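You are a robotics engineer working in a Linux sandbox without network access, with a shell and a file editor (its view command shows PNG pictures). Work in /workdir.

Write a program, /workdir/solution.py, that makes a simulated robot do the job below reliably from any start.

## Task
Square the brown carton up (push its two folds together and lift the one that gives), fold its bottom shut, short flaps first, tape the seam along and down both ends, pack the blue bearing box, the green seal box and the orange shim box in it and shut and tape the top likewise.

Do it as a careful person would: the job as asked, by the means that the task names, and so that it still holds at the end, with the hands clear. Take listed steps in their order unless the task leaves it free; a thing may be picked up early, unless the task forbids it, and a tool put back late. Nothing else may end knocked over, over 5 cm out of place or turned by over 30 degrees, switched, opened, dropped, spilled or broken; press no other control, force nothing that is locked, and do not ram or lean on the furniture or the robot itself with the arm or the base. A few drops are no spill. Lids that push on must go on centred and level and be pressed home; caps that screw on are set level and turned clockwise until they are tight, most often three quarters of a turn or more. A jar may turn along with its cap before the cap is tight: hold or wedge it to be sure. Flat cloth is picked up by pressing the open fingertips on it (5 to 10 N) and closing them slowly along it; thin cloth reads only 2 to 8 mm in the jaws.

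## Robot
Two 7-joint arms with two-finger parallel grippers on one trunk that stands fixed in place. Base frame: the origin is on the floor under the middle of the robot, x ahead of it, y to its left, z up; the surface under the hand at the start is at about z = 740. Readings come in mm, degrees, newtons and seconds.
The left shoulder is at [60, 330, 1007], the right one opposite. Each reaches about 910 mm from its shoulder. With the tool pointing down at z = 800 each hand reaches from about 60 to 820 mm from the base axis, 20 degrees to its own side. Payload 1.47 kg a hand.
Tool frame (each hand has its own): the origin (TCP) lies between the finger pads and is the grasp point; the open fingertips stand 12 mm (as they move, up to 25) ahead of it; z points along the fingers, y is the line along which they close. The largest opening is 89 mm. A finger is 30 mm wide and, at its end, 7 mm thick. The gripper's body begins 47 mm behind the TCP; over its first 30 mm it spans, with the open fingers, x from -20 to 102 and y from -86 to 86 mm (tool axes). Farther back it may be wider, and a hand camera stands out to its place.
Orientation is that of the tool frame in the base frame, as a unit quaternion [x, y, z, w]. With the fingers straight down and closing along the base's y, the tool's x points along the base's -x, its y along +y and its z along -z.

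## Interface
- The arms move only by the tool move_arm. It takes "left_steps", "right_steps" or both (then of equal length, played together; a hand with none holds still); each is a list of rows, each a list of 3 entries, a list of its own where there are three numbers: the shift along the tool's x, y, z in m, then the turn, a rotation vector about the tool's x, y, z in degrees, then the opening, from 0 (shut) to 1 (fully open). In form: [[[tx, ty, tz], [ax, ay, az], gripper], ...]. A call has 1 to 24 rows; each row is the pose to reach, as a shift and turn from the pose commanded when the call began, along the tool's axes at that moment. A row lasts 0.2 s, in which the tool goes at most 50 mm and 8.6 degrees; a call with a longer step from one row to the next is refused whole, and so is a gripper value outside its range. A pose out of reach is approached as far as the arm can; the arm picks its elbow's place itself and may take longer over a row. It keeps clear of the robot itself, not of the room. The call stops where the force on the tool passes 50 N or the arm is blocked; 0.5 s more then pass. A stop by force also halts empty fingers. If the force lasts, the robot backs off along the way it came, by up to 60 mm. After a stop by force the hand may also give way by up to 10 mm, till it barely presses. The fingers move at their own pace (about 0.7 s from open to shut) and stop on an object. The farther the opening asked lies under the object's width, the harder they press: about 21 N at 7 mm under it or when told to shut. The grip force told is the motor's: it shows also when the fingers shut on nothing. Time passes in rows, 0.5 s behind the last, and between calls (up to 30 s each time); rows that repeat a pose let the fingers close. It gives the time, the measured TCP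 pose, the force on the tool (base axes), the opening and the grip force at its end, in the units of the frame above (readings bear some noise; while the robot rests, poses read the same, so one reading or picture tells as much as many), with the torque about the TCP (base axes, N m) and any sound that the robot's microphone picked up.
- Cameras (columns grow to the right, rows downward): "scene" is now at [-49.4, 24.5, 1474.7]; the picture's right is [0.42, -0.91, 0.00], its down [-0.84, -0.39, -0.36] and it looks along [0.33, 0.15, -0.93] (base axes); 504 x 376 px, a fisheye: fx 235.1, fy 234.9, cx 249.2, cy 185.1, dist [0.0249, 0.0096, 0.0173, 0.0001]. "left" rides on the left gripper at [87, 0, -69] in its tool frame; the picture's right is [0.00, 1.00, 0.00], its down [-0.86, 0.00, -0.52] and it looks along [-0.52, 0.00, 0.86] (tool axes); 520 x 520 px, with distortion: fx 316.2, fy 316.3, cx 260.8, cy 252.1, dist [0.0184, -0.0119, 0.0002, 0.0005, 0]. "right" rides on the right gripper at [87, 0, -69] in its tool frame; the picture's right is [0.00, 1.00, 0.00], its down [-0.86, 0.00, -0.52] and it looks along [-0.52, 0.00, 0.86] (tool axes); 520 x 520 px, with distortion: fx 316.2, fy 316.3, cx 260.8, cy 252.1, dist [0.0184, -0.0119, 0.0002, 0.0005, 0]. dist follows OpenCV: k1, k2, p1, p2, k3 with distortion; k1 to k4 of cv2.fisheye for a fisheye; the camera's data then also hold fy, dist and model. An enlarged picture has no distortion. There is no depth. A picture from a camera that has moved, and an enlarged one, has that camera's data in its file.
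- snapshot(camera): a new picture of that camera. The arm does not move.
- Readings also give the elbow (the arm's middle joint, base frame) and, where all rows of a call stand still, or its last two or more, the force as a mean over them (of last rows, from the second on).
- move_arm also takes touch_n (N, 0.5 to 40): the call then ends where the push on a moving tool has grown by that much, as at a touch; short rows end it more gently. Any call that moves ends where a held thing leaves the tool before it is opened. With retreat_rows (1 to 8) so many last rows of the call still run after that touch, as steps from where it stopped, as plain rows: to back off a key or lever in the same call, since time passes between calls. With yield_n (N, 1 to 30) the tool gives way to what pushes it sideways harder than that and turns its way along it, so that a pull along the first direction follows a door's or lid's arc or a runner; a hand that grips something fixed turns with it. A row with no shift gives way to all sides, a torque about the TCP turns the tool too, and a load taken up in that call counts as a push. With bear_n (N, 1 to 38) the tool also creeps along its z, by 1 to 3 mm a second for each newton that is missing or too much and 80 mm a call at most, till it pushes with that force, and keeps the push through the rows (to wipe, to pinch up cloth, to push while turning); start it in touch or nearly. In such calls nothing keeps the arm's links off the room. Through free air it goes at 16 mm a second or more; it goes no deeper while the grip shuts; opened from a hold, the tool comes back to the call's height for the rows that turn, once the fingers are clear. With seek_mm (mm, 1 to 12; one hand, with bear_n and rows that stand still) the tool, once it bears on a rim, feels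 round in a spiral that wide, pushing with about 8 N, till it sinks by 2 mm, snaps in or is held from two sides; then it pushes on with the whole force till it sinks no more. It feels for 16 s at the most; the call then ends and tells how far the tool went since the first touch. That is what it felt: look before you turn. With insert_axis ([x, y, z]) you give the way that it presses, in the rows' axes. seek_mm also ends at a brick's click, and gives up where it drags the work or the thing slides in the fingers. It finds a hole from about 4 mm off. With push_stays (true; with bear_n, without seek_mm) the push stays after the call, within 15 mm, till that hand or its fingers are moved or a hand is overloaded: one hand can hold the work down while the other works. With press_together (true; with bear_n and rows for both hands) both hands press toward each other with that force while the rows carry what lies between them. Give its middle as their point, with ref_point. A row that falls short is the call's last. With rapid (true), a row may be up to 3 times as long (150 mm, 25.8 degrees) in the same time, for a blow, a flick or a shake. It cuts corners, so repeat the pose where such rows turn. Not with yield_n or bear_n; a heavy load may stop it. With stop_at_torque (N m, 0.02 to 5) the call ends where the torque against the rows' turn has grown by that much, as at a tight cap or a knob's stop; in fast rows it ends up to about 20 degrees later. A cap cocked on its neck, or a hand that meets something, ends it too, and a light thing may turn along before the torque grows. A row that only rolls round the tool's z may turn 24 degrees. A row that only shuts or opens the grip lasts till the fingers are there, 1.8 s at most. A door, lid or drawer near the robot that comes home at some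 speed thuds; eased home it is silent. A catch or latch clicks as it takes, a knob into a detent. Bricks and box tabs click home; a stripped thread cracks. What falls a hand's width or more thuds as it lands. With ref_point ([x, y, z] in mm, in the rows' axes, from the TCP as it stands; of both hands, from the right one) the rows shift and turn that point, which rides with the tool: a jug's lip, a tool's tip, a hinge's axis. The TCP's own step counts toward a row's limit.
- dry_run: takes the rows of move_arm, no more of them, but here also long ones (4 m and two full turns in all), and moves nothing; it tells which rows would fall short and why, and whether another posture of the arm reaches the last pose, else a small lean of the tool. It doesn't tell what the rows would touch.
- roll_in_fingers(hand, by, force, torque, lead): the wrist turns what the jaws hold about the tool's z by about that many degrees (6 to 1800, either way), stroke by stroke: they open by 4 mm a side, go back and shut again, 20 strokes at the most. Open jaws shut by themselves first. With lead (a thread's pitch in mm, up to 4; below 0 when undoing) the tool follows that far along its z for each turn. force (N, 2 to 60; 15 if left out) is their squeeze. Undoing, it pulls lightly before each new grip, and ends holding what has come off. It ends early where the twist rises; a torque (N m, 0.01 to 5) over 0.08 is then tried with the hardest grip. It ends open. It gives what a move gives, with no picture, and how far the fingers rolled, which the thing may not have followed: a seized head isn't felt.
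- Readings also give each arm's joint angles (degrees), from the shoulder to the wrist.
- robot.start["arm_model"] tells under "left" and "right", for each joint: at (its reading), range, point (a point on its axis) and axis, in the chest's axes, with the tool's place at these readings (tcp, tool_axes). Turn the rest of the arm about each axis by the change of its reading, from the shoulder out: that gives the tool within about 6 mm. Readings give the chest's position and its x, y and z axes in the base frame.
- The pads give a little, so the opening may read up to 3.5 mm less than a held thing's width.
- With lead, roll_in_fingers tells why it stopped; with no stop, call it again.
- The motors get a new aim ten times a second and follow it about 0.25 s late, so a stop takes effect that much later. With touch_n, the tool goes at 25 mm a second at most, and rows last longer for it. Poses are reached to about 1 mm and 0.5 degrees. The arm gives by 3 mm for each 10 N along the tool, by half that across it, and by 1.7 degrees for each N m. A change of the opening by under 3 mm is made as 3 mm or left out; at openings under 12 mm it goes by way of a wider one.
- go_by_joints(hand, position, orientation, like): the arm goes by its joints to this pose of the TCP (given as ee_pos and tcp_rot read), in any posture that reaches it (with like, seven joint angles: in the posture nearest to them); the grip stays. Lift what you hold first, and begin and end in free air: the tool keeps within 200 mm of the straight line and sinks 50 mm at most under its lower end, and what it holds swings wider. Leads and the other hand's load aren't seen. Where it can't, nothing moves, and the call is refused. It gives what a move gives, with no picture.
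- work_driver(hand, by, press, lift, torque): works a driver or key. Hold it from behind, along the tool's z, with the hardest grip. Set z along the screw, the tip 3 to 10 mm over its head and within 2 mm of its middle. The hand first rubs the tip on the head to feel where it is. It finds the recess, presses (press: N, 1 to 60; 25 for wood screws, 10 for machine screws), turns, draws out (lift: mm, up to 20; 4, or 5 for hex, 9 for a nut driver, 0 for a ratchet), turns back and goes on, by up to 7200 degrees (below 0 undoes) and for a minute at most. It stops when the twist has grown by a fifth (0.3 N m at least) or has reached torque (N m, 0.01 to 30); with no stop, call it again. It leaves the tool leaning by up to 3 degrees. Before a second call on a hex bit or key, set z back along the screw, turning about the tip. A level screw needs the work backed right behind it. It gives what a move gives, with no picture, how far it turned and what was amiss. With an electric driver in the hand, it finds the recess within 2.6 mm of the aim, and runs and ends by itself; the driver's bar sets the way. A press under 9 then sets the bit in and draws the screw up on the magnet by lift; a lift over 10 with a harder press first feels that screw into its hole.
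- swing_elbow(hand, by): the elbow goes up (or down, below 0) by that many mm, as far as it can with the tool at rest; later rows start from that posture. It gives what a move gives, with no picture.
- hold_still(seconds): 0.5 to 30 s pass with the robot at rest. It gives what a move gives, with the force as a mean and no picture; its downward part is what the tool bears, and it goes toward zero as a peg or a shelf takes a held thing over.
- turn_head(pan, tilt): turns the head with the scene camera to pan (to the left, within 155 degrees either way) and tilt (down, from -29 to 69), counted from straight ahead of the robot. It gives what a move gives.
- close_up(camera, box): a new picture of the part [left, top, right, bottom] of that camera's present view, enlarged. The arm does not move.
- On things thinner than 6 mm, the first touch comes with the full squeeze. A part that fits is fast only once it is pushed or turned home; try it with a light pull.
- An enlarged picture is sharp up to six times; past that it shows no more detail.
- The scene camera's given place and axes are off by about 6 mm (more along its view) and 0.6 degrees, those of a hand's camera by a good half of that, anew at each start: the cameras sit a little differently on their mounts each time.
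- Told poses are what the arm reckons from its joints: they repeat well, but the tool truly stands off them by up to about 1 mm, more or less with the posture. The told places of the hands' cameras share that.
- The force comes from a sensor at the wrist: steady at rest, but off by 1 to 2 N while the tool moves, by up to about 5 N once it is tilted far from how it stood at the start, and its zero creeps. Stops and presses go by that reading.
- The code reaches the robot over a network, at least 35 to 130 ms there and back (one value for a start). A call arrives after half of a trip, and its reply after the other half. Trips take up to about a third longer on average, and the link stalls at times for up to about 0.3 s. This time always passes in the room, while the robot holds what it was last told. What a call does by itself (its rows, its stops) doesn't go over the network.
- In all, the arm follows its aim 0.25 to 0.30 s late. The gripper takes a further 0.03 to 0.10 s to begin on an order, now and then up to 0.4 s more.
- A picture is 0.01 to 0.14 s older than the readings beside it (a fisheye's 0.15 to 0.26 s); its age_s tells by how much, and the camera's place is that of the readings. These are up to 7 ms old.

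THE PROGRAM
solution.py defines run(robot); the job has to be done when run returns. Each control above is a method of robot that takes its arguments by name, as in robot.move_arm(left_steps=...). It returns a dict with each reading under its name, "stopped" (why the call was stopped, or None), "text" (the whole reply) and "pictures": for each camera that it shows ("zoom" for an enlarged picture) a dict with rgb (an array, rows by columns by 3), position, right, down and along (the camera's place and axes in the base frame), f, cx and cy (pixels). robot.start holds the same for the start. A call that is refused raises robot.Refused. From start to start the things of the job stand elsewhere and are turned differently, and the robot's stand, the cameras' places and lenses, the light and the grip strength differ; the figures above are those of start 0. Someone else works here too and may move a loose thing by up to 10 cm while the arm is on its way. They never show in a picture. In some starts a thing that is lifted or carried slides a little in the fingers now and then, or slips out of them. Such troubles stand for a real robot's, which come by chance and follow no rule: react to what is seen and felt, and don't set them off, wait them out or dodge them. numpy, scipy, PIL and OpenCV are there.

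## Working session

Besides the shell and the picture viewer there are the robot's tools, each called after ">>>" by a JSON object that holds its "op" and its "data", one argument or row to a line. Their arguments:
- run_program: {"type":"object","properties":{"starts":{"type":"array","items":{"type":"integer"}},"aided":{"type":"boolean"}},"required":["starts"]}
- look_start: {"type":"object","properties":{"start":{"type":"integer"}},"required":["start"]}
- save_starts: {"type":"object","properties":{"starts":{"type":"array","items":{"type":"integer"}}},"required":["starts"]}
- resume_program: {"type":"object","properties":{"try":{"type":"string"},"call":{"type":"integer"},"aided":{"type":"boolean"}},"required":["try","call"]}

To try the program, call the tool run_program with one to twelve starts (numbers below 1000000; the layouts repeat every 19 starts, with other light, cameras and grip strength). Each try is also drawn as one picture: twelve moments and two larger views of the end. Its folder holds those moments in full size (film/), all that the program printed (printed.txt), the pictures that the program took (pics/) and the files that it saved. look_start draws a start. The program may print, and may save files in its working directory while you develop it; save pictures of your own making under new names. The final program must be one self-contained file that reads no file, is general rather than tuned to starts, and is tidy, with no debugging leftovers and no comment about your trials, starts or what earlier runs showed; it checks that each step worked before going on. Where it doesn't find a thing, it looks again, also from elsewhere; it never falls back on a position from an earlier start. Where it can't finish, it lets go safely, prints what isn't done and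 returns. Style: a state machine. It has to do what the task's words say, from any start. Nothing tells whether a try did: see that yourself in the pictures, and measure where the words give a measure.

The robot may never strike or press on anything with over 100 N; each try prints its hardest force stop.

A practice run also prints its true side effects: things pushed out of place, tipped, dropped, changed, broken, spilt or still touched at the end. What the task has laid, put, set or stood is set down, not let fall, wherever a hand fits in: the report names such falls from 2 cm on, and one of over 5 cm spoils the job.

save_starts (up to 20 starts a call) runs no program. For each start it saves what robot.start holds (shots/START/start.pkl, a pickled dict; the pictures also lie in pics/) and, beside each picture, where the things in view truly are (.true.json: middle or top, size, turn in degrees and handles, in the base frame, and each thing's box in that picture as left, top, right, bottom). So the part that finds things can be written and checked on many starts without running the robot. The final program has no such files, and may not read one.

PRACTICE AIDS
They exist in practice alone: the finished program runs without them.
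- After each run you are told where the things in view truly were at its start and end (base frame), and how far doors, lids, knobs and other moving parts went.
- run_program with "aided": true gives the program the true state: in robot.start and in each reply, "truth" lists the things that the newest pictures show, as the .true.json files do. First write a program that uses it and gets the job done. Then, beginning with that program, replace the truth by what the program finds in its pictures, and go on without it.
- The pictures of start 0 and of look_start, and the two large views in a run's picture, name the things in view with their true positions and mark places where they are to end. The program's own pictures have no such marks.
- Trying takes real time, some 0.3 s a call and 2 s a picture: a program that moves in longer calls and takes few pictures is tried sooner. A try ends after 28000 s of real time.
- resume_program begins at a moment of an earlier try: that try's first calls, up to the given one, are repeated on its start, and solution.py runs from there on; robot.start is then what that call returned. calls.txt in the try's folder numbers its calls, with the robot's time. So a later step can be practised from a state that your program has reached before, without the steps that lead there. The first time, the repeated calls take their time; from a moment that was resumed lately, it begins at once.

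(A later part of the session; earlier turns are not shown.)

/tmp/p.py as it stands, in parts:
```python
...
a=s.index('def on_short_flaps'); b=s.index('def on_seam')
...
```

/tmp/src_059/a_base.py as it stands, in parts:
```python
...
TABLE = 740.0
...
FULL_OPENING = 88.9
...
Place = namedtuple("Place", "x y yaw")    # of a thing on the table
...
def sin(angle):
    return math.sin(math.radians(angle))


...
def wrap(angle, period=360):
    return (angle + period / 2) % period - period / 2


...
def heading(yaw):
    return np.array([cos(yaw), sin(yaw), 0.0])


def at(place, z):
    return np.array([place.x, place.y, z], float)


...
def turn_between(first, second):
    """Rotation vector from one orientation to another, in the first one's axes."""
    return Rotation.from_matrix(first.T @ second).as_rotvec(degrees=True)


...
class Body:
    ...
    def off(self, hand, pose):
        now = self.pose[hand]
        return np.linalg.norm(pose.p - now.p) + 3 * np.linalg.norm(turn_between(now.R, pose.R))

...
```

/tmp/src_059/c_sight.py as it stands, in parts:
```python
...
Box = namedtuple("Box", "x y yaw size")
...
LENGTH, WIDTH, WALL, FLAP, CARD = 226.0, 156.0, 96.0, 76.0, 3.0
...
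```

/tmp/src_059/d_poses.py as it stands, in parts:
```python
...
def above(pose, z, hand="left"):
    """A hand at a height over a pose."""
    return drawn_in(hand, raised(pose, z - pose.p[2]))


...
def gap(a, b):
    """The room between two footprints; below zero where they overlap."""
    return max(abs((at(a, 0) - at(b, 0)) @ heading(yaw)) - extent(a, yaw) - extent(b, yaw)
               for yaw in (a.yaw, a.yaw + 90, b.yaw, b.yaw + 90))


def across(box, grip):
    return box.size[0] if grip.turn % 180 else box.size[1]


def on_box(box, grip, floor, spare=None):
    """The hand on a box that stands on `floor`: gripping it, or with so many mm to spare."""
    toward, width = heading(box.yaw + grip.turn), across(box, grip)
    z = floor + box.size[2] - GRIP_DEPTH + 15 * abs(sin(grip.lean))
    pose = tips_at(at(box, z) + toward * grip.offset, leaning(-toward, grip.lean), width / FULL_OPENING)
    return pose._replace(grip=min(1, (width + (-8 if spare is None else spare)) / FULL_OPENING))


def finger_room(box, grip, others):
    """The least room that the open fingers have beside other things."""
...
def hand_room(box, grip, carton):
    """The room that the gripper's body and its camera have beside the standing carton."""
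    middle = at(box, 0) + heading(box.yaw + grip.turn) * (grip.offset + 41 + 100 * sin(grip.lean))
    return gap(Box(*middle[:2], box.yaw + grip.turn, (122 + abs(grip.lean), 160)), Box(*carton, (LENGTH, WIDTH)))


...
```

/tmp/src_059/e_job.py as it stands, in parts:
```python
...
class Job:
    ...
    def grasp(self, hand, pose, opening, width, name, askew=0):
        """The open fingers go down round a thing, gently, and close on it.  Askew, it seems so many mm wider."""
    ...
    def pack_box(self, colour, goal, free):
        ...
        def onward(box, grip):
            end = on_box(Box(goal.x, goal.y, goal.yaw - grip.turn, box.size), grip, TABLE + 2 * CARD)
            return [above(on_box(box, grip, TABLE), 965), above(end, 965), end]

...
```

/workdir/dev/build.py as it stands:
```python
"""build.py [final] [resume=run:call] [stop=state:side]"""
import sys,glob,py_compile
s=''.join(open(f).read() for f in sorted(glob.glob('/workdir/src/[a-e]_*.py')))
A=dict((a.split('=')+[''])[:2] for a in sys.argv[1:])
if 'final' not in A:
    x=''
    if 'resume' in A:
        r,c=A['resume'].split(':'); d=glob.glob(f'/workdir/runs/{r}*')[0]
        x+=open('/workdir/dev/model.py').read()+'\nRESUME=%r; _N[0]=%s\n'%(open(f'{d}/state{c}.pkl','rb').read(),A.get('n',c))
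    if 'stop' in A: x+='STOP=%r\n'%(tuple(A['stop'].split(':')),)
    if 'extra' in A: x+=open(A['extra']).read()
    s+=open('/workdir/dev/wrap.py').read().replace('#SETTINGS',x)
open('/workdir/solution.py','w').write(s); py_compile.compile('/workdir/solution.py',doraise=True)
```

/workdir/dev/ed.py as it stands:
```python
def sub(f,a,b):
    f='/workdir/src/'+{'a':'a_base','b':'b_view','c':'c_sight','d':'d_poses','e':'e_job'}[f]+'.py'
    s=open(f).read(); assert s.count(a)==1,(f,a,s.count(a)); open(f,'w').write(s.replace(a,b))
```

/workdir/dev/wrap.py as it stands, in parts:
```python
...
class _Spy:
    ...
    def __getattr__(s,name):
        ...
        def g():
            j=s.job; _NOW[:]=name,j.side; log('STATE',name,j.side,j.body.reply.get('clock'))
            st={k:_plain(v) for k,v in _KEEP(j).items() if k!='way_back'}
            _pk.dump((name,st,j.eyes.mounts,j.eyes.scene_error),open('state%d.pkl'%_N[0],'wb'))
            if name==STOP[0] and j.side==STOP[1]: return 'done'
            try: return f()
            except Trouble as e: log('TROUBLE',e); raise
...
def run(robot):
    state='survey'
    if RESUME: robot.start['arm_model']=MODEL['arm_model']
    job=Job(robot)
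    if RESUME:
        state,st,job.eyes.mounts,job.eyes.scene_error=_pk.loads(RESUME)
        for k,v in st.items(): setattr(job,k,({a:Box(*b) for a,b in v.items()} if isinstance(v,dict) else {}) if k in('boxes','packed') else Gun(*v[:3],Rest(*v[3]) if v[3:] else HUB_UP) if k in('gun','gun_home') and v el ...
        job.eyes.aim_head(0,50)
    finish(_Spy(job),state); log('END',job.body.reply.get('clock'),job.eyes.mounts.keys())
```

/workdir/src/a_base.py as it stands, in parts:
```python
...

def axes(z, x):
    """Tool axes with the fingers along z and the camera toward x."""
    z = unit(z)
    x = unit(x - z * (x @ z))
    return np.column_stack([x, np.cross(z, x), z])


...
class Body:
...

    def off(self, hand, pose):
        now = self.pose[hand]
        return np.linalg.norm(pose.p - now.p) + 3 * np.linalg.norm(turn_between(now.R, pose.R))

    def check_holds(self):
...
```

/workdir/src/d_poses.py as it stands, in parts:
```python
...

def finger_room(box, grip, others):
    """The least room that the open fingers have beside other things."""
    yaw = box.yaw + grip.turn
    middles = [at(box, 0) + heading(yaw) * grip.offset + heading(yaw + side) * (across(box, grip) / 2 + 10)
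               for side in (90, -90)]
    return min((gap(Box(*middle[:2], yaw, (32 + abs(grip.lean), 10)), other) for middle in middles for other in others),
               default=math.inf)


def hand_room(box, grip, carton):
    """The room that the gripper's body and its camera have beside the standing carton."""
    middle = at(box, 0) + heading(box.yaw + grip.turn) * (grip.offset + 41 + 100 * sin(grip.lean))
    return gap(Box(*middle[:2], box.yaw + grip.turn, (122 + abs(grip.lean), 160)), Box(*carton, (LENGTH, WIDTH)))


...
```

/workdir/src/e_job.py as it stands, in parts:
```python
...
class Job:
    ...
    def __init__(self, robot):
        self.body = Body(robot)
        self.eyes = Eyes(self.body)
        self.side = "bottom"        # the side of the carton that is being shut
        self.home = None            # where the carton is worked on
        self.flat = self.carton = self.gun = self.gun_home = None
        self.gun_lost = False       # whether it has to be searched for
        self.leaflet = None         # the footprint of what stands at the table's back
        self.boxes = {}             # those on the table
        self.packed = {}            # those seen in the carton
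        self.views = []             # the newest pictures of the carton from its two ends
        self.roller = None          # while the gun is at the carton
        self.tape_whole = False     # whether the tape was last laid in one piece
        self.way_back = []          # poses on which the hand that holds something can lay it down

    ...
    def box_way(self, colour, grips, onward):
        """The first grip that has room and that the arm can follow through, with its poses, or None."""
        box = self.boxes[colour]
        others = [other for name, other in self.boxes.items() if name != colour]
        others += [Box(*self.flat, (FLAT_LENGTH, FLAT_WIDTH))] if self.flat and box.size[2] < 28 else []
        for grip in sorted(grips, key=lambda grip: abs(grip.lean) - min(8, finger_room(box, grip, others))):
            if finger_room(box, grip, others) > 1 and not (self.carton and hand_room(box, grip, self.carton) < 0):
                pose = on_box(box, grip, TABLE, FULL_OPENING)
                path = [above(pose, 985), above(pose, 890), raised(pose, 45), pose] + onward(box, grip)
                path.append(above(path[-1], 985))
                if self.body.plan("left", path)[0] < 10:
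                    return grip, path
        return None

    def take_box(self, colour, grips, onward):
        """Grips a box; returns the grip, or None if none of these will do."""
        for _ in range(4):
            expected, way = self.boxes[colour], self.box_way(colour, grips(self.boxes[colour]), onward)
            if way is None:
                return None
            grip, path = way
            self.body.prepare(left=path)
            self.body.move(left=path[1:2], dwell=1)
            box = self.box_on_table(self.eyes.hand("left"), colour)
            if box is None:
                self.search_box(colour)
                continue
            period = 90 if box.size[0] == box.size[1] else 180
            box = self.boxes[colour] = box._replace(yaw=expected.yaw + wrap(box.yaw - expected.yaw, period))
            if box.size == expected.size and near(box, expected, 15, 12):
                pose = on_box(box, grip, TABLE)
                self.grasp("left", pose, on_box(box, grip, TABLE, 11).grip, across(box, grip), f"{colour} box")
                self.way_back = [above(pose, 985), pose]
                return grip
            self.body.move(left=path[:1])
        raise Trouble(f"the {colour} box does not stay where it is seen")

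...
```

View /tmp/t.png

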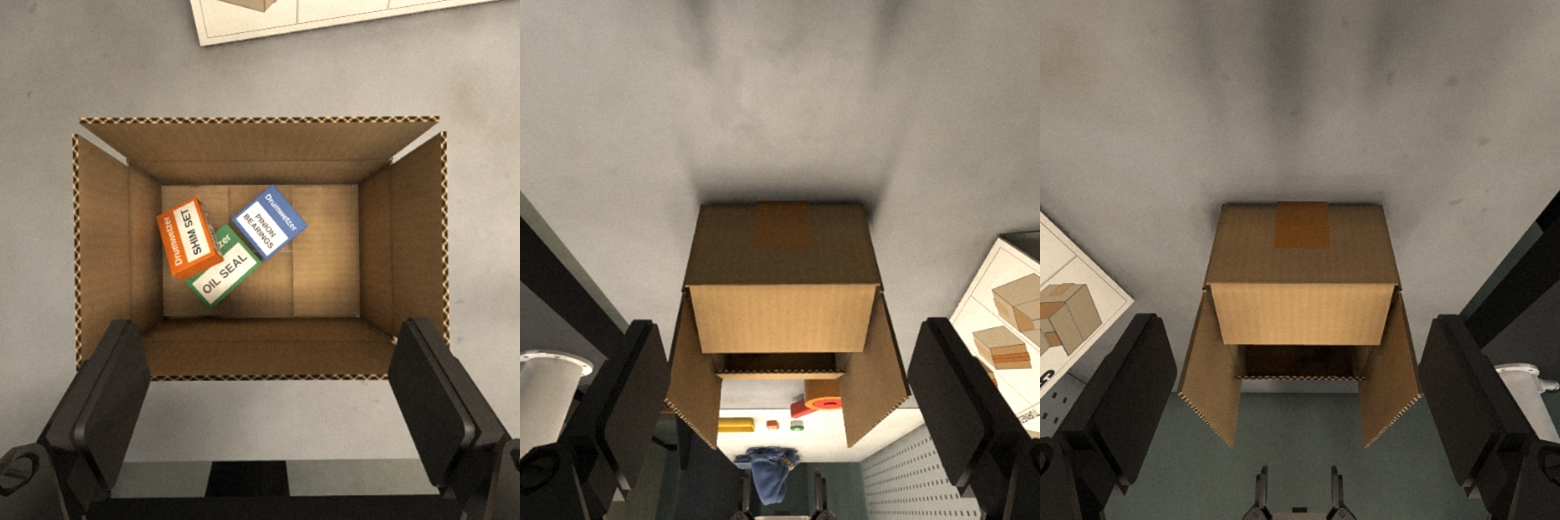

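```bash
cd /workdir && sed -n '/^192 STATE/,/^235 STATE/p' runs/059_start61/log.txt | cut -c1-190; ls runs/059_start61/pics | awk -F_ '$1>=205 && $1<=250' | grep png | tr '\n' ' '; sed -n '/^345 STATE/,/^385 STATE/p' runs/059_start70/log.txt | cut -c1-230
```

```text
192 STATE pack top 398.8
193     mo l(488,183,938) F(1,1,0) w89 q(17,-4,-6,128,24,54,87) r(488,-243,938) F(0,0,0) w89 q(30,-6,-26,129,21,56,82)   
195   see (488,-30,-90) -> pack (489,-27,-90) 0.64 0.50 0.28 C(490,-30,790) -90/90 bB90 fB90 lB90 lW89 rB90
196     mo l(488,183,984) F(1,1,0) w89 q(16,-7,-6,124,22,61,90) r(488,-244,985) F(0,0,0) w89 q(29,-9,-26,125,18,63,86)   
197     mo l(449,-28,999) F(0,1,-1) w89 q(32,-3,18,123,-33,44,71) r(430,-401,1150) F(0,0,0) w89 q(37,-23,-36,104,-13,94,2)   
199     go l(396,245,985) F(0,0,0) w89 q(4,-25,9,138,4,67,-13)   
200     mo l(396,243,890) F(0,0,0) w89 q(4,-18,10,148,4,49,-12)   
201   find blue (386,245,65) (56, 56, 36) (386,246,758,-25,0)
202     mo l(397,239,828) F(0,0,0) w67 q(4,-9,11,152,3,37,-12)   
203     mo l(397,240,783) F(0,0,0) w67 q(4,-1,12,154,0,27,-10)   
204     mo l(397,240,783) F(0,0,0) w56 q(4,-1,12,154,0,27,-10)   
205     mo l(469,56,965) F(0,0,0) w49 q(18,5,16,112,-1,64,-66)  stopped in row 17 (left hand): the held thing left the tool; the comma thud
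205 TROUBLE what the left hand held has slipped out
206     mo l(469,57,1005) F(0,0,0) w49 q(18,3,16,107,-1,70,-66)   
206 STATE pack top 421.5
207     go l(487,186,938) F(1,0,0) w49 q(6,-4,5,129,25,54,86)   
208     mo l(488,186,938) F(1,1,0) w89 q(6,-4,5,129,25,54,86) r(491,-240,938) F(0,0,0) w89 q(31,-5,-27,129,21,56,81)   
210   see (489,-27,-90) -> pack (494,-45,-90) 0.59 0.46 0.27 C(494,-48,790) -91/90 bB90 fB90 lB90 lW89 rB90
211     mo l(488,186,984) F(1,1,0) w89 q(5,-7,4,124,23,61,89) r(491,-241,985) F(0,0,0) w89 q(30,-8,-26,124,18,63,85)   
212     mo l(454,-45,1001) F(0,1,-1) w89 q(23,0,28,119,-34,46,72) r(430,-400,1150) F(0,0,0) w89 q(37,-23,-36,104,-13,95,2)   
213   find blue None  (478,94,758,-91,0)
214     go l(440,250,1120) F(0,0,0) w89 q(13,-16,-1,109,0,88,12)   
215   find blue (481,100,6) (56, 56, 36) (478,94,758,-91,0)
216     mo l(482,99,985) F(0,0,0) w89 q(13,2,16,112,0,66,125)   
217     mo l(481,100,890) F(0,0,0) w89 q(13,7,16,122,-3,51,126)   
218   find blue (479,95,-1) (56, 56, 36) (478,94,758,-91,0)
219     mo l(479,95,829) F(0,0,2) w67 q(14,14,16,125,-6,42,122)   
220     mo l(480,95,828) F(0,0,1) w67 q(14,14,16,125,-6,41,121)  stopped in row 2 (left hand): the force on the tool changed by as much 
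220 TROUBLE a finger touched down beside the blue box
221     mo l(479,95,868) F(0,0,0) w67 q(14,9,16,123,-4,47,120)   
222     mo l(479,95,999) F(0,0,0) w66 q(13,1,16,111,0,68,118)   
222 STATE pack top 447.1
223     mo l(492,168,938) F(1,1,0) w89 q(6,-2,7,127,25,53,88) r(494,-258,938) F(0,0,0) w89 q(30,-4,-29,128,21,58,80)   
225   see (494,-45,-90) -> pack (494,-45,-90) 0.60 0.46 0.24 C(495,-48,790) -91/90 bB90 fB90 lB89 lW89 rB89
226     mo l(492,168,986) F(1,0,0) w89 q(6,-6,6,123,23,61,91) r(494,-258,985) F(0,0,0) w89 q(30,-8,-28,123,18,64,84)   
227     mo l(454,-45,1000) F(0,1,-1) w89 q(23,0,28,119,-34,46,72) r(430,-402,1149) F(0,0,0) w89 q(38,-24,-36,105,-14,94,2)   
229     go l(479,95,985) F(0,0,0) w89 q(12,2,17,112,-1,66,118)   
230     mo l(478,95,890) F(0,0,0) w89 q(13,7,17,122,-3,51,120)   
231   find blue (479,95,-2) (56, 56, 36) (478,94,758,-91,0)
232     mo l(479,94,828) F(0,0,0) w67 q(14,14,16,125,-6,42,121)   
233     mo l(480,94,828) F(0,0,1) w67 q(13,14,16,125,-6,41,121)  stopped in row 2 (left hand): the force on the tool changed by as much 
233 TROUBLE a finger touched down beside the blue box
234     mo l(479,94,868) F(0,0,0) w67 q(13,10,17,123,-4,47,120)   
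235     mo l(479,94,1000) F(0,0,0) w67 q(13,1,17,111,0,68,117)   
235 STATE pack top 464.8
205_right.png 217_left.png 218_right.png 230_left.png 231_right.png 234_left.png 238_left.png 246_left.png 247_right.png 345 STATE fold_long top 687.0
346     mo l(490,180,936) F(0,0,0) w89 q(9,-3,2,128,25,53,87) r(492,-249,938) F(0,0,0) w89 q(33,-5,-30,128,20,57,81)   
348   see (492,-35,-90) -> fold_long (491,-34,-90) 0.62 0.27 0.54 C(490,-32,790) -90/90 bB90 fB90 lB89 lT71 lW89 rB89 rT77
349     go r(490,-247,938) F(0,0,0) w89 q(-46,-7,47,129,30,59,74)   
350     mo l(492,179,938) F(0,0,0) w89 q(9,-3,2,128,25,54,86)   
351     mo l(604,-29,927) F(0,0,0) w0 q(26,42,8,64,2,76,76) r(377,-40,928) F(0,0,0) w0 q(-40,-42,72,133,49,63,142)   
352     mo l(577,-26,926) F(4,0,0) w0 q(24,35,9,76,5,71,76) r(407,-40,925) F(-4,0,0) w0 q(-45,-40,76,132,51,58,137)  stopped in row 8 (right hand): the force on the tool changed by as muc 
354     mo l(602,-29,928) F(0,0,0) w0 q(26,41,8,65,3,76,76) r(379,-38,928) F(0,0,0) w0 q(-40,-43,72,134,50,62,142)   
355     mo l(603,-29,998) F(0,0,0) w0 q(26,42,8,51,3,88,77) r(378,-40,998) F(0,0,0) w0 q(-37,-44,63,127,44,72,144)   
356     go r(490,-246,938) F(0,0,0) w0 q(0,-5,2,129,24,57,79)   
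357     mo l(491,178,938) F(0,0,0) w89 q(11,-3,0,127,25,54,87) r(490,-248,938) F(0,0,0) w89 q(0,-5,2,129,24,57,79)   
359   see (491,-34,-90) -> fold_long (492,-36,-89) 0.57 0.26 0.48 C(491,-32,790) -90/90 bB90 fB90 lB89 lT71 lW89 rB89 rT77
360     mo l(488,178,938) F(0,0,0) w89 q(11,-4,0,128,24,53,88) r(496,-249,937) F(0,0,0) w89 q(0,-3,1,127,24,58,77)   
361     mo l(489,120,915) F(0,0,0) w26 q(14,1,3,129,33,47,86) r(495,-190,915) F(0,0,0) w27 q(4,0,4,129,31,52,77)   
362     mo l(491,39,878) F(0,0,0) w26 q(22,11,8,122,21,40,106) r(494,-110,877) F(0,0,0) w27 q(11,6,11,127,22,42,95)   
363     mo l(492,31,838) F(0,-1,3) w26 q(29,18,4,118,6,41,120) r(494,-104,831) F(0,3,1) w26 q(17,13,9,126,6,39,110)  stopped in row 13 (left hand): the force on the tool changed by as muc 
365     mo l(490,44,884) F(0,0,0) w26 q(22,10,7,123,21,41,106) r(493,-116,884) F(0,0,0) w27 q(11,5,10,128,22,43,94)   
366     mo l(490,42,954) F(0,0,0) w26 q(22,4,7,117,18,52,109) r(494,-115,955) F(0,0,0) w27 q(11,0,9,122,20,54,98)   
366 STATE fold_long top 769.9
367     mo l(487,177,937) F(0,0,0) w89 q(13,-4,-1,129,24,53,89) r(495,-249,939) F(0,0,0) w89 q(2,-4,0,128,23,58,78)   
369   see (492,-36,-89) -> fold_long (492,-36,-89) 0.57 0.27 0.48 C(491,-32,790) -90/90 bB90 fB90 lB89 lT74 lW89 rB89 rT81
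370     mo l(488,178,939) F(0,0,0) w89 q(13,-4,-2,129,24,53,88) r(497,-249,938) F(0,0,0) w89 q(2,-3,0,127,24,58,78)   
371     mo l(605,-28,927) F(0,0,0) w0 q(28,41,5,64,5,76,76) r(378,-44,929) F(0,0,0) w0 q(3,-13,37,137,12,47,166)   
372     mo l(576,-25,926) F(4,0,-1) w0 q(26,35,6,76,8,72,75) r(410,-44,924) F(-4,0,0) w0 q(2,-10,36,136,12,41,163)  stopped in row 8 (right hand): the force on the tool changed by as muc 
374     mo l(603,-30,928) F(0,0,0) w0 q(28,42,5,63,5,77,76) r(380,-45,928) F(0,0,0) w0 q(3,-14,37,138,12,45,167)   
375     mo l(604,-29,997) F(0,0,0) w0 q(28,44,5,49,5,90,77) r(379,-46,998) F(0,0,0) w0 q(4,-19,34,130,14,58,166)   
376     mo l(487,176,938) F(0,0,0) w89 q(14,-3,-3,128,25,54,88) r(496,-251,939) F(0,0,0) w89 q(-1,-4,2,128,25,57,77)   
378   see (492,-36,-89) -> fold_long (493,-36,-88) 0.58 0.27 0.49 C(492,-32,790) -89/90 bB90 fB90 lB89 lT74 lW89 rB89 rT81
379     mo l(487,177,938) F(0,0,0) w89 q(15,-4,-3,129,24,53,89) r(498,-248,938) F(0,0,-1) w89 q(-1,-3,2,126,24,59,77)   
380     mo l(489,120,914) F(0,0,0) w26 q(18,0,0,129,33,46,87) r(497,-191,914) F(0,0,0) w26 q(3,0,5,129,32,53,76)   
381     mo l(491,39,876) F(0,0,0) w26 q(25,11,5,122,21,40,106) r(495,-110,876) F(0,0,0) w26 q(11,7,11,127,22,42,95)   
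382     mo l(492,31,838) F(0,-1,2) w26 q(31,18,2,119,8,40,118) r(494,-104,830) F(0,3,1) w26 q(17,14,9,125,6,39,109)  stopped in row 13 (left hand): the force on the tool changed by as muc 
384     mo l(491,44,884) F(0,0,0) w26 q(25,10,5,123,22,41,105) r(495,-116,885) F(0,0,0) w26 q(11,5,10,127,21,44,95)   
385     mo l(491,44,954) F(0,0,0) w26 q(24,4,4,118,19,51,109) r(494,-115,956) F(0,0,0) w26 q(10,0,10,122,19,54,98)   
385 STATE fold_long top 846.3
```

```bash
cd /workdir && python3 - <<'E'
import glob,re
n=0;tot=0
for f in sorted(glob.glob('runs/*/log.txt')):
    L=open(f).read().split('\n')
    if any('STATE pack' in l for l in L) and not any('INJECT' in l for l in L): tot+=1
    for i,l in enumerate(L):
        if 'TROUBLE what the left hand held' in l and not any('INJECT' in x for x in L[max(0,i-5):i]):
            st=[x for x in L[:i] if 'STATE' in x][-1]
            nxt=[x for x in L[i:] if ' find ' in x][:1]
            print(f.split('/')[1],st,'|',L[i-1][:60].strip(),'|',nxt)
print(tot)
E
```

```text
050_start12 219 STATE pack top 451.5 | 233     mo l(700,239,941) F(0,0,1) w40 q(4,37,6,69,-4,74,16) | ['241   find green (472,28,133) (75, 58, 20) (473,28,757,-47,0)']
050_start15 404 STATE pack top 800.6 | 417     mo l(624,228,940) F(0,0,0) w48 q(4,21,7,94,-3,65,12) | ['425   find green (451,27,133) (75, 58, 20) (452,27,757,133,0)']
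050_start16 186 STATE pack top 404.9 | 199     mo l(592,173,965) F(0,0,0) w50 q(11,16,6,97,-2,67,18 | ['206   find green None  (599,208,750,12,0)']
050_start17 23 STATE clear bottom 29.9 | 30     mo l(552,165,820) F(0,0,0) w40 q(11,21,8,116,-4,44,27 | ['35   find green (520,235,66) (75, 58, 20) (515,238,750,-113,0)']
050_start17 259 STATE pack top 518.8 | 273     mo l(547,83,964) F(0,0,0) w48 q(16,15,12,99,-4,66,-6 | ['281   find green (473,27,133) (75, 58, 20) (472,27,757,133,0)']
050_start4 185 STATE pack top 400.8 | 199     mo l(525,144,966) F(-1,0,0) w50 q(17,6,5,110,0,64,38 | ['206   find green None  (514,159,750,31,0)']
050_start7 23 STATE clear bottom 30.2 | 30     mo l(550,231,799) F(0,0,0) w49 q(6,20,6,121,-3,40,13) | ['35   find green (644,228,81) (75, 58, 20) (646,228,750,81,0)']
053_start54 299 STATE pack top 584.9 | 312     mo l(560,181,965) F(0,-1,1) w40 q(7,10,10,105,-2,65, | ['319   find blue (524,-34,39) (56, 56, 36) (525,-33,765,129,0)']
053_start55 37 STATE clear bottom 47.4 | 44     mo l(543,195,819) F(0,0,0) w40 q(10,18,6,121,-2,42,18 | ['48   find blue (408,38,16) (56, 56, 36) (409,40,758,16,0)']
054_start10 37 STATE clear bottom 47.2 | 44     mo l(540,232,814) F(0,0,0) w62 q(15,17,-4,123,2,41,54 | ['49   find blue (471,264,76) (56, 56, 36) (468,260,758,-16,0)']
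055_start17 50 STATE clear bottom 67.3 | 58     mo l(487,160,828) F(0,0,0) w48 q(18,10,4,130,-1,40,32 | ['63   find blue (462,112,16) (56, 56, 36) (460,114,758,17,0)']
059_start61 192 STATE pack top 398.8 | 205     mo l(469,56,965) F(0,0,0) w49 q(18,5,16,112,-1,64,-6 | ['213   find blue None  (478,94,758,-91,0)']
35
```

```bash
cd /workdir && cat > /tmp/e60.py <<'E'
exec(open('dev/ed.py').read())
sub('d','''    middle = at(box, 0) + heading(box.yaw + grip.turn) * (grip.offset + 41 + 100 * sin(grip.lean))
    return gap(Box(*middle[:2], box.yaw + grip.turn, (122 + abs(grip.lean), 160)), Box(*carton, (LENGTH, WIDTH)))''',
'''    middle = at(box, 0) + heading(box.yaw + grip.turn) * (grip.offset + 29 + 100 * sin(grip.lean))
    return gap(Box(*middle[:2], box.yaw + grip.turn, (146 + abs(grip.lean), 160)), Box(*carton, (LENGTH, WIDTH)))''')
sub('e','''        self.views = []   ''','''        self.missed = []            # the poses in which the fingers did not get hold of a box
        self.views = []   ''')
sub('e','''            if finger_room(box, grip, others) > 1 and not (self.carton and hand_room(box, grip, self.carton) < 0):
                pose = on_box(box, grip, TABLE, FULL_OPENING)
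                path =''','''            pose = on_box(box, grip, TABLE, FULL_OPENING)
            room = min(finger_room(box, grip, others), hand_room(box, grip, self.carton) if self.carton else math.inf)
            if room > 1 and sum(distance(pose, missed) < 30 for missed in self.missed) < 2:
                path =''')
sub('e','''                self.grasp("left", pose, on_box(box, grip, TABLE, 11).grip, across(box, grip), f"{colour} box")
                self.way_back = [above(pose, 985), pose]''','''                self.missed.append(pose)
                self.grasp("left", pose, on_box(box, grip, TABLE, 11).grip, across(box, grip), f"{colour} box")
                self.missed, self.way_back = [], [above(pose, 985), pose]''')
sub('a','''    def off(self, hand, pose):
        now = self.pose[hand]
        return np.linalg.norm(pose.p - now.p) + 3 * np.linalg.norm(turn_between(now.R, pose.R))
''','''    def off(self, hand, pose):
        return distance(self.pose[hand], pose)
''')
sub('a','''def axes(z, x):''','''def distance(a, b):
    """How unlike two poses are; a degree counts as 3 mm."""
    return np.linalg.norm(b.p - a.p) + 3 * np.linalg.norm(turn_between(a.R, b.R))


def axes(z, x):''')
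E
python3 /tmp/e60.py && python3 - <<'E'
s=open('/workdir/dev/wrap.py').read()
s=s.replace("else Place(*v) if isinstance(v,tuple) and len(v)==3 else v)","else Place(*v) if isinstance(v,tuple) and len(v)==3 else Box(*v) if k=='leaflet' and v else v)")
s=s.replace("if k!='way_back'","if k not in('way_back','missed')")
open('/workdir/dev/wrap.py','w').write(s)
E
python3 dev/build.py resume=059_start61:206 stop=fold_short:top; ls runs | tail -12
```

```text
057_start6
058_start3
059_start57
059_start59
059_start61
059_start62
059_start64
059_start66
059_start68
059_start70
059_start72
059_start73
```

```bash
cd /workdir && cat > /tmp/e61.py <<'E'
exec(open('dev/ed.py').read())
sub('e','''sum(distance(pose, missed) < 30 for missed in self.missed) < 2:''','''all(distance(pose, missed) > 30 for missed in self.missed[-3:]):''')
E
python3 /tmp/e61.py && python3 dev/build.py resume=059_start61:206 stop=fold_short:top; grep -n "206\|207" runs/059_start61/calls.txt | head -5
```

```text
94:94 206.6 s move_arm
206:206 421.5 s move_arm
207:207 425.4 s go_by_joints
```

>>> {"op": "resume_program", "data": {
  "try": "059_start61",
  "call": 206,
  "aided": true
}}

```text
start 61: the program ran to its end; ended at 823 s after 205 calls; force stops 0; side effects: none; picture: runs/060_start61/film.png
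truly, at the start (base frame, mm): brown carton middle [544.0, 38.0, 742.0], turned -91.0 degrees; blue bearing box middle [386.0, 246.0, 758.0], turned -25.0 degrees; brown carton inside top [502.0, 39.0, 818.0], turned -91.0 degrees; green seal box middle [575.0, 293.0, 750.0], turned 99.0 degrees; orange shim box middle [679.0, 225.0, 752.0], turned -179.0 degrees; brown carton back bottom flap middle [454.0, -110.0, 751.0], turned to 0.0 degrees (shut 90.0, open 0.0); brown carton back wall middle [541.0, -112.0, 751.0], turned to 178.0 degrees (shut 90.0, open 0.0); brown carton front bottom flap middle [458.0, 40.0, 742.0], turned to 0.0 degrees (shut 90.0, open 0.0); brown carton left bottom flap middle [462.0, 75.0, 748.0], turned to 0.0 degrees (shut 90.0, open 0.0); brown carton left wall middle [545.0, 73.0, 748.0], turned to 2.0 degrees (shut 90.0, open 0.0); brown carton back top flap middle [627.0, -114.0, 751.0], turned to 0.0 degrees (shut 90.0, open 0.0); brown carton front top flap middle [630.0, 36.0, 742.0], turned to 0.0 degrees (shut 90.0, open 0.0); red tape gun middle [542.0, -341.0, 769.0], turned 6.0 degrees; brown carton left top flap middle [627.0, 71.0, 748.0], turned to 0.0 degrees (shut 90.0, open 0.0)
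truly, at the end (base frame, mm): brown carton middle [565.0, -30.0, 790.0], turned -91.0 degrees; blue bearing box middle [420.0, 286.0, 768.0], turned 53.0 degrees; brown carton inside top [488.0, -29.0, 748.0], turned -91.0 degrees; green seal box middle [575.0, 293.0, 750.0], turned 99.0 degrees; orange shim box middle [679.0, 225.0, 752.0], turned -179.0 degrees; brown carton left top flap middle [489.0, 81.0, 872.0], turned to 1.1 degrees (shut 90.0, open 0.0); brown carton back top flap middle [412.0, -30.0, 876.0], turned to 1.0 degrees (shut 90.0, open 0.0); brown carton left wall middle [489.0, 82.0, 790.0], turned to 89.3 degrees (shut 90.0, open 0.0); brown carton right top flap middle [487.0, -141.0, 872.0], turned to 0.0 degrees (shut 90.0, open 0.0); brown carton front top flap middle [565.0, -30.0, 876.0], turned to -0.0 degrees (shut 90.0, open 0.0); red tape gun middle [541.0, -340.0, 769.0], turned 6.0 degrees; brown carton left bottom flap middle [489.0, 44.0, 746.0], turned to 89.9 degrees (shut 90.0, open 0.0); brown carton back wall middle [411.0, -30.0, 790.0], turned to 90.7 degrees (shut 90.0, open 0.0); brown carton right wall middle [487.0, -141.0, 790.0], turned to 89.3 degrees (shut 90.0, open 0.0)
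truly, parts that move: brown carton back bottom flap turns from 90 (shut) to 0 (open) degrees: 0 at the start, 0 to 90.4 on the way, 90 at the end; brown carton back wall turns from 90 (shut) to 0 (open) degrees: 178 at the start, 45.6 to 178 on the way, 90.7 at the end; brown carton front bottom flap turns from 90 (shut) to 0 (open) degrees: 0 at the start, 0 to 90.4 on the way, 90.2 at the end; brown carton left bottom flap turns from 90 (shut) to 0 (open) degrees: 0 at the start, 0 to 150.1 on the way, 89.9 at the end; brown carton left wall turns from 90 (shut) to 0 (open) degrees: 2 at the start, 2 to 134.4 on the way, 89.3 at the end; brown carton back top flap turns from 90 (shut) to 0 (open) degrees: 0 at the start, 0 to 2.1 on the way, 1 at the end; brown carton front top flap turns from 90 (shut) to 0 (open) degrees: 0 at the start, -0.3 to 1 on the way, -0 at the end; brown carton left top flap turns from 90 (shut) to 0 (open) degrees: 0 at the start, 0 to 1.5 on the way, 1.1 at the end
pack: the fingers did not close on the blue box
pack: what the left hand held has slipped out
pack: the box met something on its way down
pack: the box met something on its way down
pack: the box met something on its way down
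Not done: the job stopped at 'pack' on the carton's top; packed: nothing.
```

```bash
cd /workdir && cut -c1-170 runs/060_start61/log.txt | awk '$1<=345' | grep -v "r(4[0-9][0-9],-[24]"
```

```text
208 STATE pack top 422.6
209     go l(487,186,937) F(1,0,0) w49 q(6,-4,5,129,25,54,87)   
212   see (489,-27,-90) -> pack (494,-45,-90) 0.58 0.45 0.26 C(494,-48,790) -91/90 bB90 fB90 lB90 lW89 rB90
215   find blue None  (478,94,758,-91,0)
216     go l(440,250,1120) F(0,0,0) w89 q(13,-17,-1,109,0,88,12)   
217   find blue (481,99,6) (56, 56, 36) (478,94,758,-91,0)
218     mo l(480,106,984) F(0,1,0) w89 q(11,-6,10,124,23,55,105)   
219     mo l(480,106,890) F(1,1,0) w89 q(12,1,11,132,28,39,98)   
220   find blue (480,94,-1) (56, 56, 36) (478,94,758,-91,0)
221     mo l(480,100,832) F(1,1,0) w67 q(12,10,12,132,30,34,87)   
222     mo l(481,100,788) F(1,1,0) w67 q(12,17,13,132,34,28,83)   
223     mo l(481,100,788) F(1,0,0) w56 q(12,17,13,132,34,28,83)   
224     mo l(498,219,798) F(1,-1,-2) w56 q(2,25,11,112,0,62,13)   
225     mo l(498,220,788) F(0,-1,-1) w56 q(3,26,10,112,0,61,13)  stopped in row 4 (left hand): the force on the tool changed by as much 
226     mo l(498,220,788) F(1,-1,1) w71 q(3,26,10,112,0,61,13)   
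227     mo l(497,219,890) F(1,0,1) w71 q(2,16,11,108,2,75,13)   
228   find blue (491,218,0) (56, 56, 36) (492,220,758,-180,0)
229     mo l(498,220,986) F(1,-1,0) w71 q(2,12,11,98,2,90,13)   
229 STATE pack top 458.4
232   see (494,-45,-90) -> pack (493,-45,-90) 0.64 0.50 0.27 C(494,-48,790) -91/90 bB90 fB90 lB90 lW89 rB90
236     go l(503,219,985) F(0,0,0) w89 q(3,-3,10,117,1,66,14)   
237     mo l(504,218,890) F(0,0,0) w89 q(4,3,11,127,-1,50,15)   
238   find blue (493,219,0) (56, 56, 36) (492,220,758,-180,0)
239     mo l(505,219,828) F(0,0,0) w67 q(4,10,10,130,-3,40,16)   
240   moved blue bearing box (492,220,758) (425,263,758) 179.0 0
240     mo l(505,219,783) F(0,0,0) w67 q(4,16,9,131,-5,33,18)   
241     mo l(505,219,783) F(0,0,0) w48 q(4,16,9,131,-5,33,18)   
242     mo l(505,219,783) F(0,0,0) w68 q(4,16,9,131,-5,33,18)   
242 TROUBLE the fingers did not close on the blue box
243     mo l(505,219,823) F(0,0,0) w68 q(4,11,10,130,-3,39,16)   
244     mo l(505,219,999) F(0,0,0) w68 q(4,-3,10,115,1,68,14)   
244 STATE pack top 482.4
247   see (493,-45,-90) -> pack (494,-45,-90) 0.64 0.50 0.28 C(494,-48,790) -91/90 bB90 fB90 lB90 lW89 rB90
251     go l(480,219,985) F(0,0,0) w89 q(10,-7,5,122,1,66,-165)   
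252     mo l(481,219,890) F(0,0,0) w89 q(10,-1,5,131,0,49,-165)   
253   find blue (425,265,-1) (56, 56, 36) (425,263,758,179,0)
254     mo l(481,219,985) F(0,0,0) w89 q(10,-7,5,122,1,65,-165)   
255     go l(437,265,985) F(0,0,0) w89 q(9,-17,1,132,0,66,9)   
256     mo l(438,264,890) F(0,0,0) w89 q(9,-10,1,142,1,49,9)   
257   find blue (426,263,-1) (56, 56, 36) (425,263,758,179,0)
258     mo l(438,262,828) F(0,0,0) w67 q(9,-2,1,146,0,37,9)   
259     mo l(438,262,783) F(0,0,0) w67 q(9,5,1,147,0,28,9)   
260     mo l(438,262,784) F(0,0,0) w56 q(9,5,1,147,0,28,9)   
261     mo l(438,262,959) F(0,0,0) w46 q(9,-16,1,135,1,61,9)  stopped in row 7 (left hand): the held thing left the tool; the comman 
261 TROUBLE what the left hand held has slipped out
262     mo l(438,262,999) F(0,0,0) w49 q(9,-18,1,130,1,68,9)   
262 STATE pack top 515.2
265   see (494,-45,-90) -> pack (493,-45,-90) 0.63 0.49 0.28 C(494,-48,790) -91/90 bB90 fB90 lB90 lW89 rB90
268   find blue None  (423,286,768,2,90)
269     go l(440,250,1120) F(0,0,0) w89 q(9,-16,2,109,1,88,11)   
270   find blue (428,294,14) (56, 56, 36) (423,286,768,2,90)
271     mo l(440,297,985) F(0,0,0) w89 q(8,-18,-2,132,-1,66,19)   
272     mo l(440,296,890) F(0,0,0) w89 q(7,-11,-2,142,0,49,19)   
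273   find blue (424,286,97) (56, 36, 56) (423,286,768,2,90)
274     mo l(440,296,985) F(0,0,0) w89 q(7,-18,-2,132,-1,66,19)   
275     go l(426,274,985) F(0,0,0) w89 q(10,-20,-1,134,-1,66,-74)   
276     mo l(425,274,890) F(0,0,0) w89 q(10,-13,-1,144,0,49,-74)   
277   find blue (423,286,97) (56, 36, 56) (423,286,768,2,90)
278     mo l(423,274,851) F(0,0,0) w48 q(10,-9,-2,148,0,41,-74)   
279     mo l(424,274,806) F(0,0,0) w47 q(10,-2,-2,149,0,32,-74)   
280     mo l(424,274,806) F(0,0,0) w36 q(10,-2,-2,150,0,32,-74)   
281     mo l(512,-58,966) F(0,0,-3) w36 q(29,26,15,84,-7,71,-97)   
282     mo l(514,-57,935) F(0,0,-2) w36 q(28,27,15,88,-7,67,-96)  stopped in row 8 (left hand): the force on the tool changed by as much 
282 TROUBLE the box met something on its way down
283     mo l(513,-58,965) F(0,0,-3) w36 q(28,26,15,84,-7,71,-97)   
284     mo l(424,274,850) F(0,0,-3) w36 q(9,-8,0,147,0,41,-74)   
285     mo l(423,274,806) F(0,0,-2) w36 q(9,-2,0,149,0,33,-74)  stopped in row 11 (left hand): the force on the tool changed by as muc 
286     mo l(424,274,806) F(0,0,0) w50 q(9,-2,0,149,0,33,-74)   
287     mo l(423,274,847) F(0,0,0) w50 q(9,-8,0,148,0,41,-74)   
288     mo l(423,274,1000) F(0,0,0) w50 q(9,-21,0,132,0,69,-74)   
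288 STATE pack top 560.4
289     go l(492,168,938) F(0,1,0) w50 q(6,-3,7,128,25,53,88)   
292   see (493,-45,-90) -> pack (509,-192,-96) 0.10 0.09 0.18 0.62 0.44 0.21 C(510,-194,790) -95/90 bB90 fB90 lB89 lW89 rB89
295   see (509,-192,-96) -> pack (510,-191,-95) 0.65 0.51 0.29 C(510,-194,790) -95/90 bB90 fB90 lB89 lW89 rB89
297     mo l(524,-32,810) F(1,0,0) w72 q(17,29,16,112,42,32,81) r(495,-351,810) F(0,0,1) w71 q(21,18,-38,129,52,58,42)   
298     mo l(523,-49,811) F(1,1,0) w72 q(19,30,16,110,41,32,83) r(498,-333,810) F(0,0,0) w71 q(23,17,-37,130,53,57,43)   
299     mo l(523,-56,810) F(1,7,2) w72 q(20,31,16,109,40,32,84) r(498,-326,810) F(-1,-7,0) w71 q(23,17,-37,130,53,56,44)   
300     mo l(489,105,814) F(1,8,0) w72 q(5,14,14,132,51,34,66) r(488,-166,812) F(0,-7,0) w71 q(36,13,-26,133,57,45,56)   
301     mo l(489,106,810) F(1,7,0) w72 q(5,15,14,132,52,34,65) r(488,-166,810) F(-1,-6,3) w71 q(35,14,-25,133,58,45,55)   
302     mo l(488,115,810) F(1,1,0) w72 q(4,14,14,132,52,35,63) r(487,-176,809) F(0,0,1) w71 q(37,14,-29,133,58,46,53)   
304 STATE pack top 603.9
307   see (488,-30,-90) -> pack (488,-27,-90) 0.65 0.51 0.27 C(489,-30,790) -91/90 bB90 fB90 lB89 lW89 rB89
309     mo l(448,-27,1000) F(-1,1,-1) w88 q(15,-4,34,123,-31,44,70) r(430,-399,1151) F(0,0,0) w89 q(38,-23,-36,104,-14,95,3)   
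310   find blue None  (422,286,768,-91,90)
311     go l(440,251,1120) F(0,0,0) w88 q(10,-17,2,109,0,88,11)   
312   find blue (427,293,14) (56, 56, 36) (422,286,768,-91,90)
313     mo l(438,295,985) F(0,0,0) w88 q(6,-18,0,132,0,66,19)   
314     mo l(439,296,890) F(0,0,0) w88 q(6,-11,0,142,0,49,19)   
315   find blue (423,286,97) (56, 36, 56) (422,286,768,-91,90)
316     mo l(438,296,984) F(0,0,0) w88 q(5,-18,0,132,0,66,19)   
317     go l(424,275,985) F(0,0,0) w88 q(10,-20,-1,134,0,66,-74)   
318     mo l(425,274,890) F(0,0,0) w88 q(10,-13,-1,144,0,49,-74)   
319   find blue (421,286,97) (56, 36, 56) (422,286,768,-91,90)
320     mo l(423,274,851) F(0,0,0) w47 q(10,-9,-1,148,0,41,-74)   
321     mo l(423,274,806) F(0,0,0) w47 q(10,-2,-1,150,0,32,-74)   
322     mo l(423,274,806) F(0,0,0) w36 q(10,-2,-1,150,0,32,-74)   
323     mo l(506,-41,964) F(0,0,-3) w36 q(28,22,15,89,-6,70,-98)   
324     mo l(506,-41,935) F(0,0,-2) w36 q(27,23,15,92,-6,65,-98)  stopped in row 8 (left hand): the force on the tool changed by as much 
324 TROUBLE the box met something on its way down
325     mo l(506,-41,965) F(0,0,-3) w36 q(27,22,15,89,-6,70,-99)   
326     mo l(422,274,852) F(0,0,-3) w36 q(9,-9,0,148,0,41,-74)   
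327     mo l(421,274,806) F(0,0,-3) w36 q(9,-2,0,150,0,32,-74)  stopped in row 11 (left hand): the force on the tool changed by as muc 
328     mo l(421,274,806) F(0,0,0) w50 q(9,-2,0,150,0,32,-74)   
329     mo l(421,274,847) F(0,0,0) w50 q(9,-8,0,148,0,40,-74)   
330     mo l(421,274,1000) F(0,0,0) w50 q(9,-21,0,133,0,69,-74)   
330 STATE pack top 646.5
331     go l(487,186,938) F(1,1,0) w50 q(6,-4,4,129,25,54,86)   
334   see (488,-27,-90) -> None None 0.09 0.06 0.06 0.26 0.22 0.17 C(504,-178,790) -95/90 bB90 fB90 lB89 lW89 rB89
336     mo l(440,250,1120) F(0,0,0) w88 q(11,-16,1,109,0,88,12) r(429,-399,1150) F(0,0,0) w89 q(39,-24,-36,105,-14,94,3)   
338     mo l(522,36,938) F(1,1,0) w88 q(16,12,10,111,21,53,99) r(480,-389,938) F(0,0,0) w89 q(24,-5,-41,127,18,62,70)   
340   see (501,-176,-95) -> pack (504,-174,-95) 0.63 0.49 0.28 C(504,-178,790) -95/90 bB90 fB90 lB89 lW89 rB89
341     mo l(521,38,950) F(1,0,0) w88 q(16,10,10,111,21,53,99) r(487,-386,950) F(0,0,1) w89 q(25,-5,-40,125,18,64,70)   
342     mo l(516,-15,809) F(1,1,0) w72 q(18,27,14,115,45,33,77) r(490,-334,810) F(-1,0,1) w71 q(25,17,-40,130,53,58,42)   
343     mo l(516,-34,810) F(1,1,0) w72 q(19,28,14,113,44,32,80) r(492,-315,810) F(0,0,1) w71 q(26,16,-38,131,54,56,43)   
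344     mo l(516,-38,810) F(1,8,2) w72 q(20,28,14,113,44,32,81) r(493,-309,811) F(-1,-8,0) w71 q(27,16,-38,132,54,55,45)   
345     mo l(489,106,814) F(1,9,-1) w72 q(8,14,11,132,52,35,65) r(487,-166,814) F(0,-8,0) w71 q(38,13,-28,133,58,46,55)   
```

```bash
cd /workdir && cat > /tmp/e62.py <<'E'
exec(open('dev/ed.py').read())
sub('e','''[above(pose, 985), pose]
                return grip''','''[over_flaps(pose), pose]
                return grip''')
sub('e','''return [above(on_box(box, grip, TABLE), 965), above(end, 965), end]''','''return [over_flaps(on_box(box, grip, TABLE)), over_flaps(end), end]''')
sub('d','''def finger_room(''','''def over_flaps(pose):
    """The hand with its box lifted clear of the carton's open flaps."""
    return above(pose, pose.p[2] + WALL + FLAP + 32)


def finger_room(''')
E
python3 /tmp/e62.py && python3 dev/build.py resume=059_start61:206 stop=turn_to_gun:top; grep -n "way_back" src/e_job.py
```

```text
86:        self.way_back = []          # poses on which the hand that holds something can lay it down
210:        body.holds[hand], self.way_back = body.width(hand), []
337:                self.missed, self.way_back = [], [over_flaps(pose), pose]
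363:        self.boxes[colour], self.way_back = slot, [path[1], path[-1]]
385:        self.way_back = [path[1]] + self.way_back
439:        if self.way_back:
440:            nearest = min(range(len(self.way_back)), key=lambda i: body.off("right", self.way_back[i]))
441:            body.move(right=self.way_back[nearest:], dwell=1)
595:        self.gun, self.gun_lost, self.way_back = GUN_STAND, True, lift[::-1]
700:            body.move(left=[above(body.pose["left"], self.way_back[0].p[2])], step=20)
701:            body.move(left=self.way_back[:-1] + [raised(self.way_back[-1], 45)], step=30)
702:            self.set_down(self.way_back[-1], 14)
```

>>> {"op": "resume_program", "data": {
  "try": "059_start61",
  "call": 206,
  "aided": true
}}

```text
start 61: the program ran to its end; ended at 832 s after 201 calls; force stops 0; side effects: none; picture: runs/061_start61/film.png
truly, at the start (base frame, mm): brown carton middle [544.0, 38.0, 742.0], turned -91.0 degrees; blue bearing box middle [386.0, 246.0, 758.0], turned -25.0 degrees; brown carton inside top [502.0, 39.0, 818.0], turned -91.0 degrees; green seal box middle [575.0, 293.0, 750.0], turned 99.0 degrees; orange shim box middle [679.0, 225.0, 752.0], turned -179.0 degrees; brown carton back bottom flap middle [454.0, -110.0, 751.0], turned to 0.0 degrees (shut 90.0, open 0.0); brown carton back wall middle [541.0, -112.0, 751.0], turned to 178.0 degrees (shut 90.0, open 0.0); brown carton front bottom flap middle [458.0, 40.0, 742.0], turned to 0.0 degrees (shut 90.0, open 0.0); brown carton left bottom flap middle [462.0, 75.0, 748.0], turned to 0.0 degrees (shut 90.0, open 0.0); brown carton left wall middle [545.0, 73.0, 748.0], turned to 2.0 degrees (shut 90.0, open 0.0); brown carton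 back top flap middle [627.0, -114.0, 751.0], turned to 0.0 degrees (shut 90.0, open 0.0); brown carton front top flap middle [630.0, 36.0, 742.0], turned to 0.0 degrees (shut 90.0, open 0.0); red tape gun middle [542.0, -341.0, 769.0], turned 6.0 degrees; brown carton left top flap middle [627.0, 71.0, 748.0], turned to 0.0 degrees (shut 90.0, open 0.0)
truly, at the end (base frame, mm): brown carton middle [566.0, -29.0, 790.0], turned -91.0 degrees; blue bearing box middle [515.0, -32.0, 765.0], turned 128.0 degrees; orange shim box middle [462.0, -88.0, 759.0], turned -135.0 degrees; brown carton back top flap middle [442.0, -29.0, 862.0], turned to 50.8 degrees (shut 90.0, open 0.0); brown carton front top flap middle [537.0, -29.0, 863.0], turned to 48.9 degrees (shut 90.0, open 0.0); brown carton right top flap middle [488.0, -103.0, 836.0], turned to 87.9 degrees (shut 90.0, open 0.0); brown carton left top flap middle [490.0, 45.0, 833.0], turned to 91.6 degrees (shut 90.0, open 0.0); brown carton back wall middle [412.0, -29.0, 790.0], turned to 90.7 degrees (shut 90.0, open 0.0); brown carton left wall middle [490.0, 83.0, 790.0], turned to 89.3 degrees (shut 90.0, open 0.0); brown carton right wall middle [487.0, -141.0, 790.0], turned to 89.3 degrees (shut 90.0, open 0.0); brown carton front bottom flap middle [528.0, -29.0, 742.0], turned to 90.0 degrees (shut 90.0, open 0.0); brown carton left bottom flap middle [490.0, 45.0, 745.0], turned to 89.7 degrees (shut 90.0, open 0.0); brown carton right bottom flap middle [488.0, -103.0, 745.0], turned to 89.7 degrees (shut 90.0, open 0.0); carton leaflet middle [859.0, -158.0, 873.0], turned -96.0 degrees
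truly, parts that move: brown carton back bottom flap turns from 90 (shut) to 0 (open) degrees: 0 at the start, 0 to 90.2 on the way, 90.1 at the end; brown carton back wall turns from 90 (shut) to 0 (open) degrees: 178 at the start, 90.7 to 178 on the way, 90.7 at the end; brown carton front bottom flap turns from 90 (shut) to 0 (open) degrees: 0 at the start, 0 to 90.3 on the way, 90 at the end; brown carton left bottom flap turns from 90 (shut) to 0 (open) degrees: 0 at the start, 0 to 90 on the way, 89.7 at the end; brown carton left wall turns from 90 (shut) to 0 (open) degrees: 2 at the start, 2 to 89.3 on the way, 89.3 at the end; brown carton back top flap turns from 90 (shut) to 0 (open) degrees: 0 at the start, 0 to 90.3 on the way, 50.8 at the end; brown carton front top flap turns from 90 (shut) to 0 (open) degrees: 0 at the start, 0 to 87.7 on the way, 48.9 at the end; brown carton left top flap turns from 90 (shut) to 0 (open) degrees: 0 at the start, 0 to 150.8 on the way, 91.6 at the end
pack: what the left hand held has slipped out
pack: the fingers did not close on the blue box
pack: the box met something on its way down
pack: what the left hand held has slipped out
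Done: the carton is packed and taped.
```

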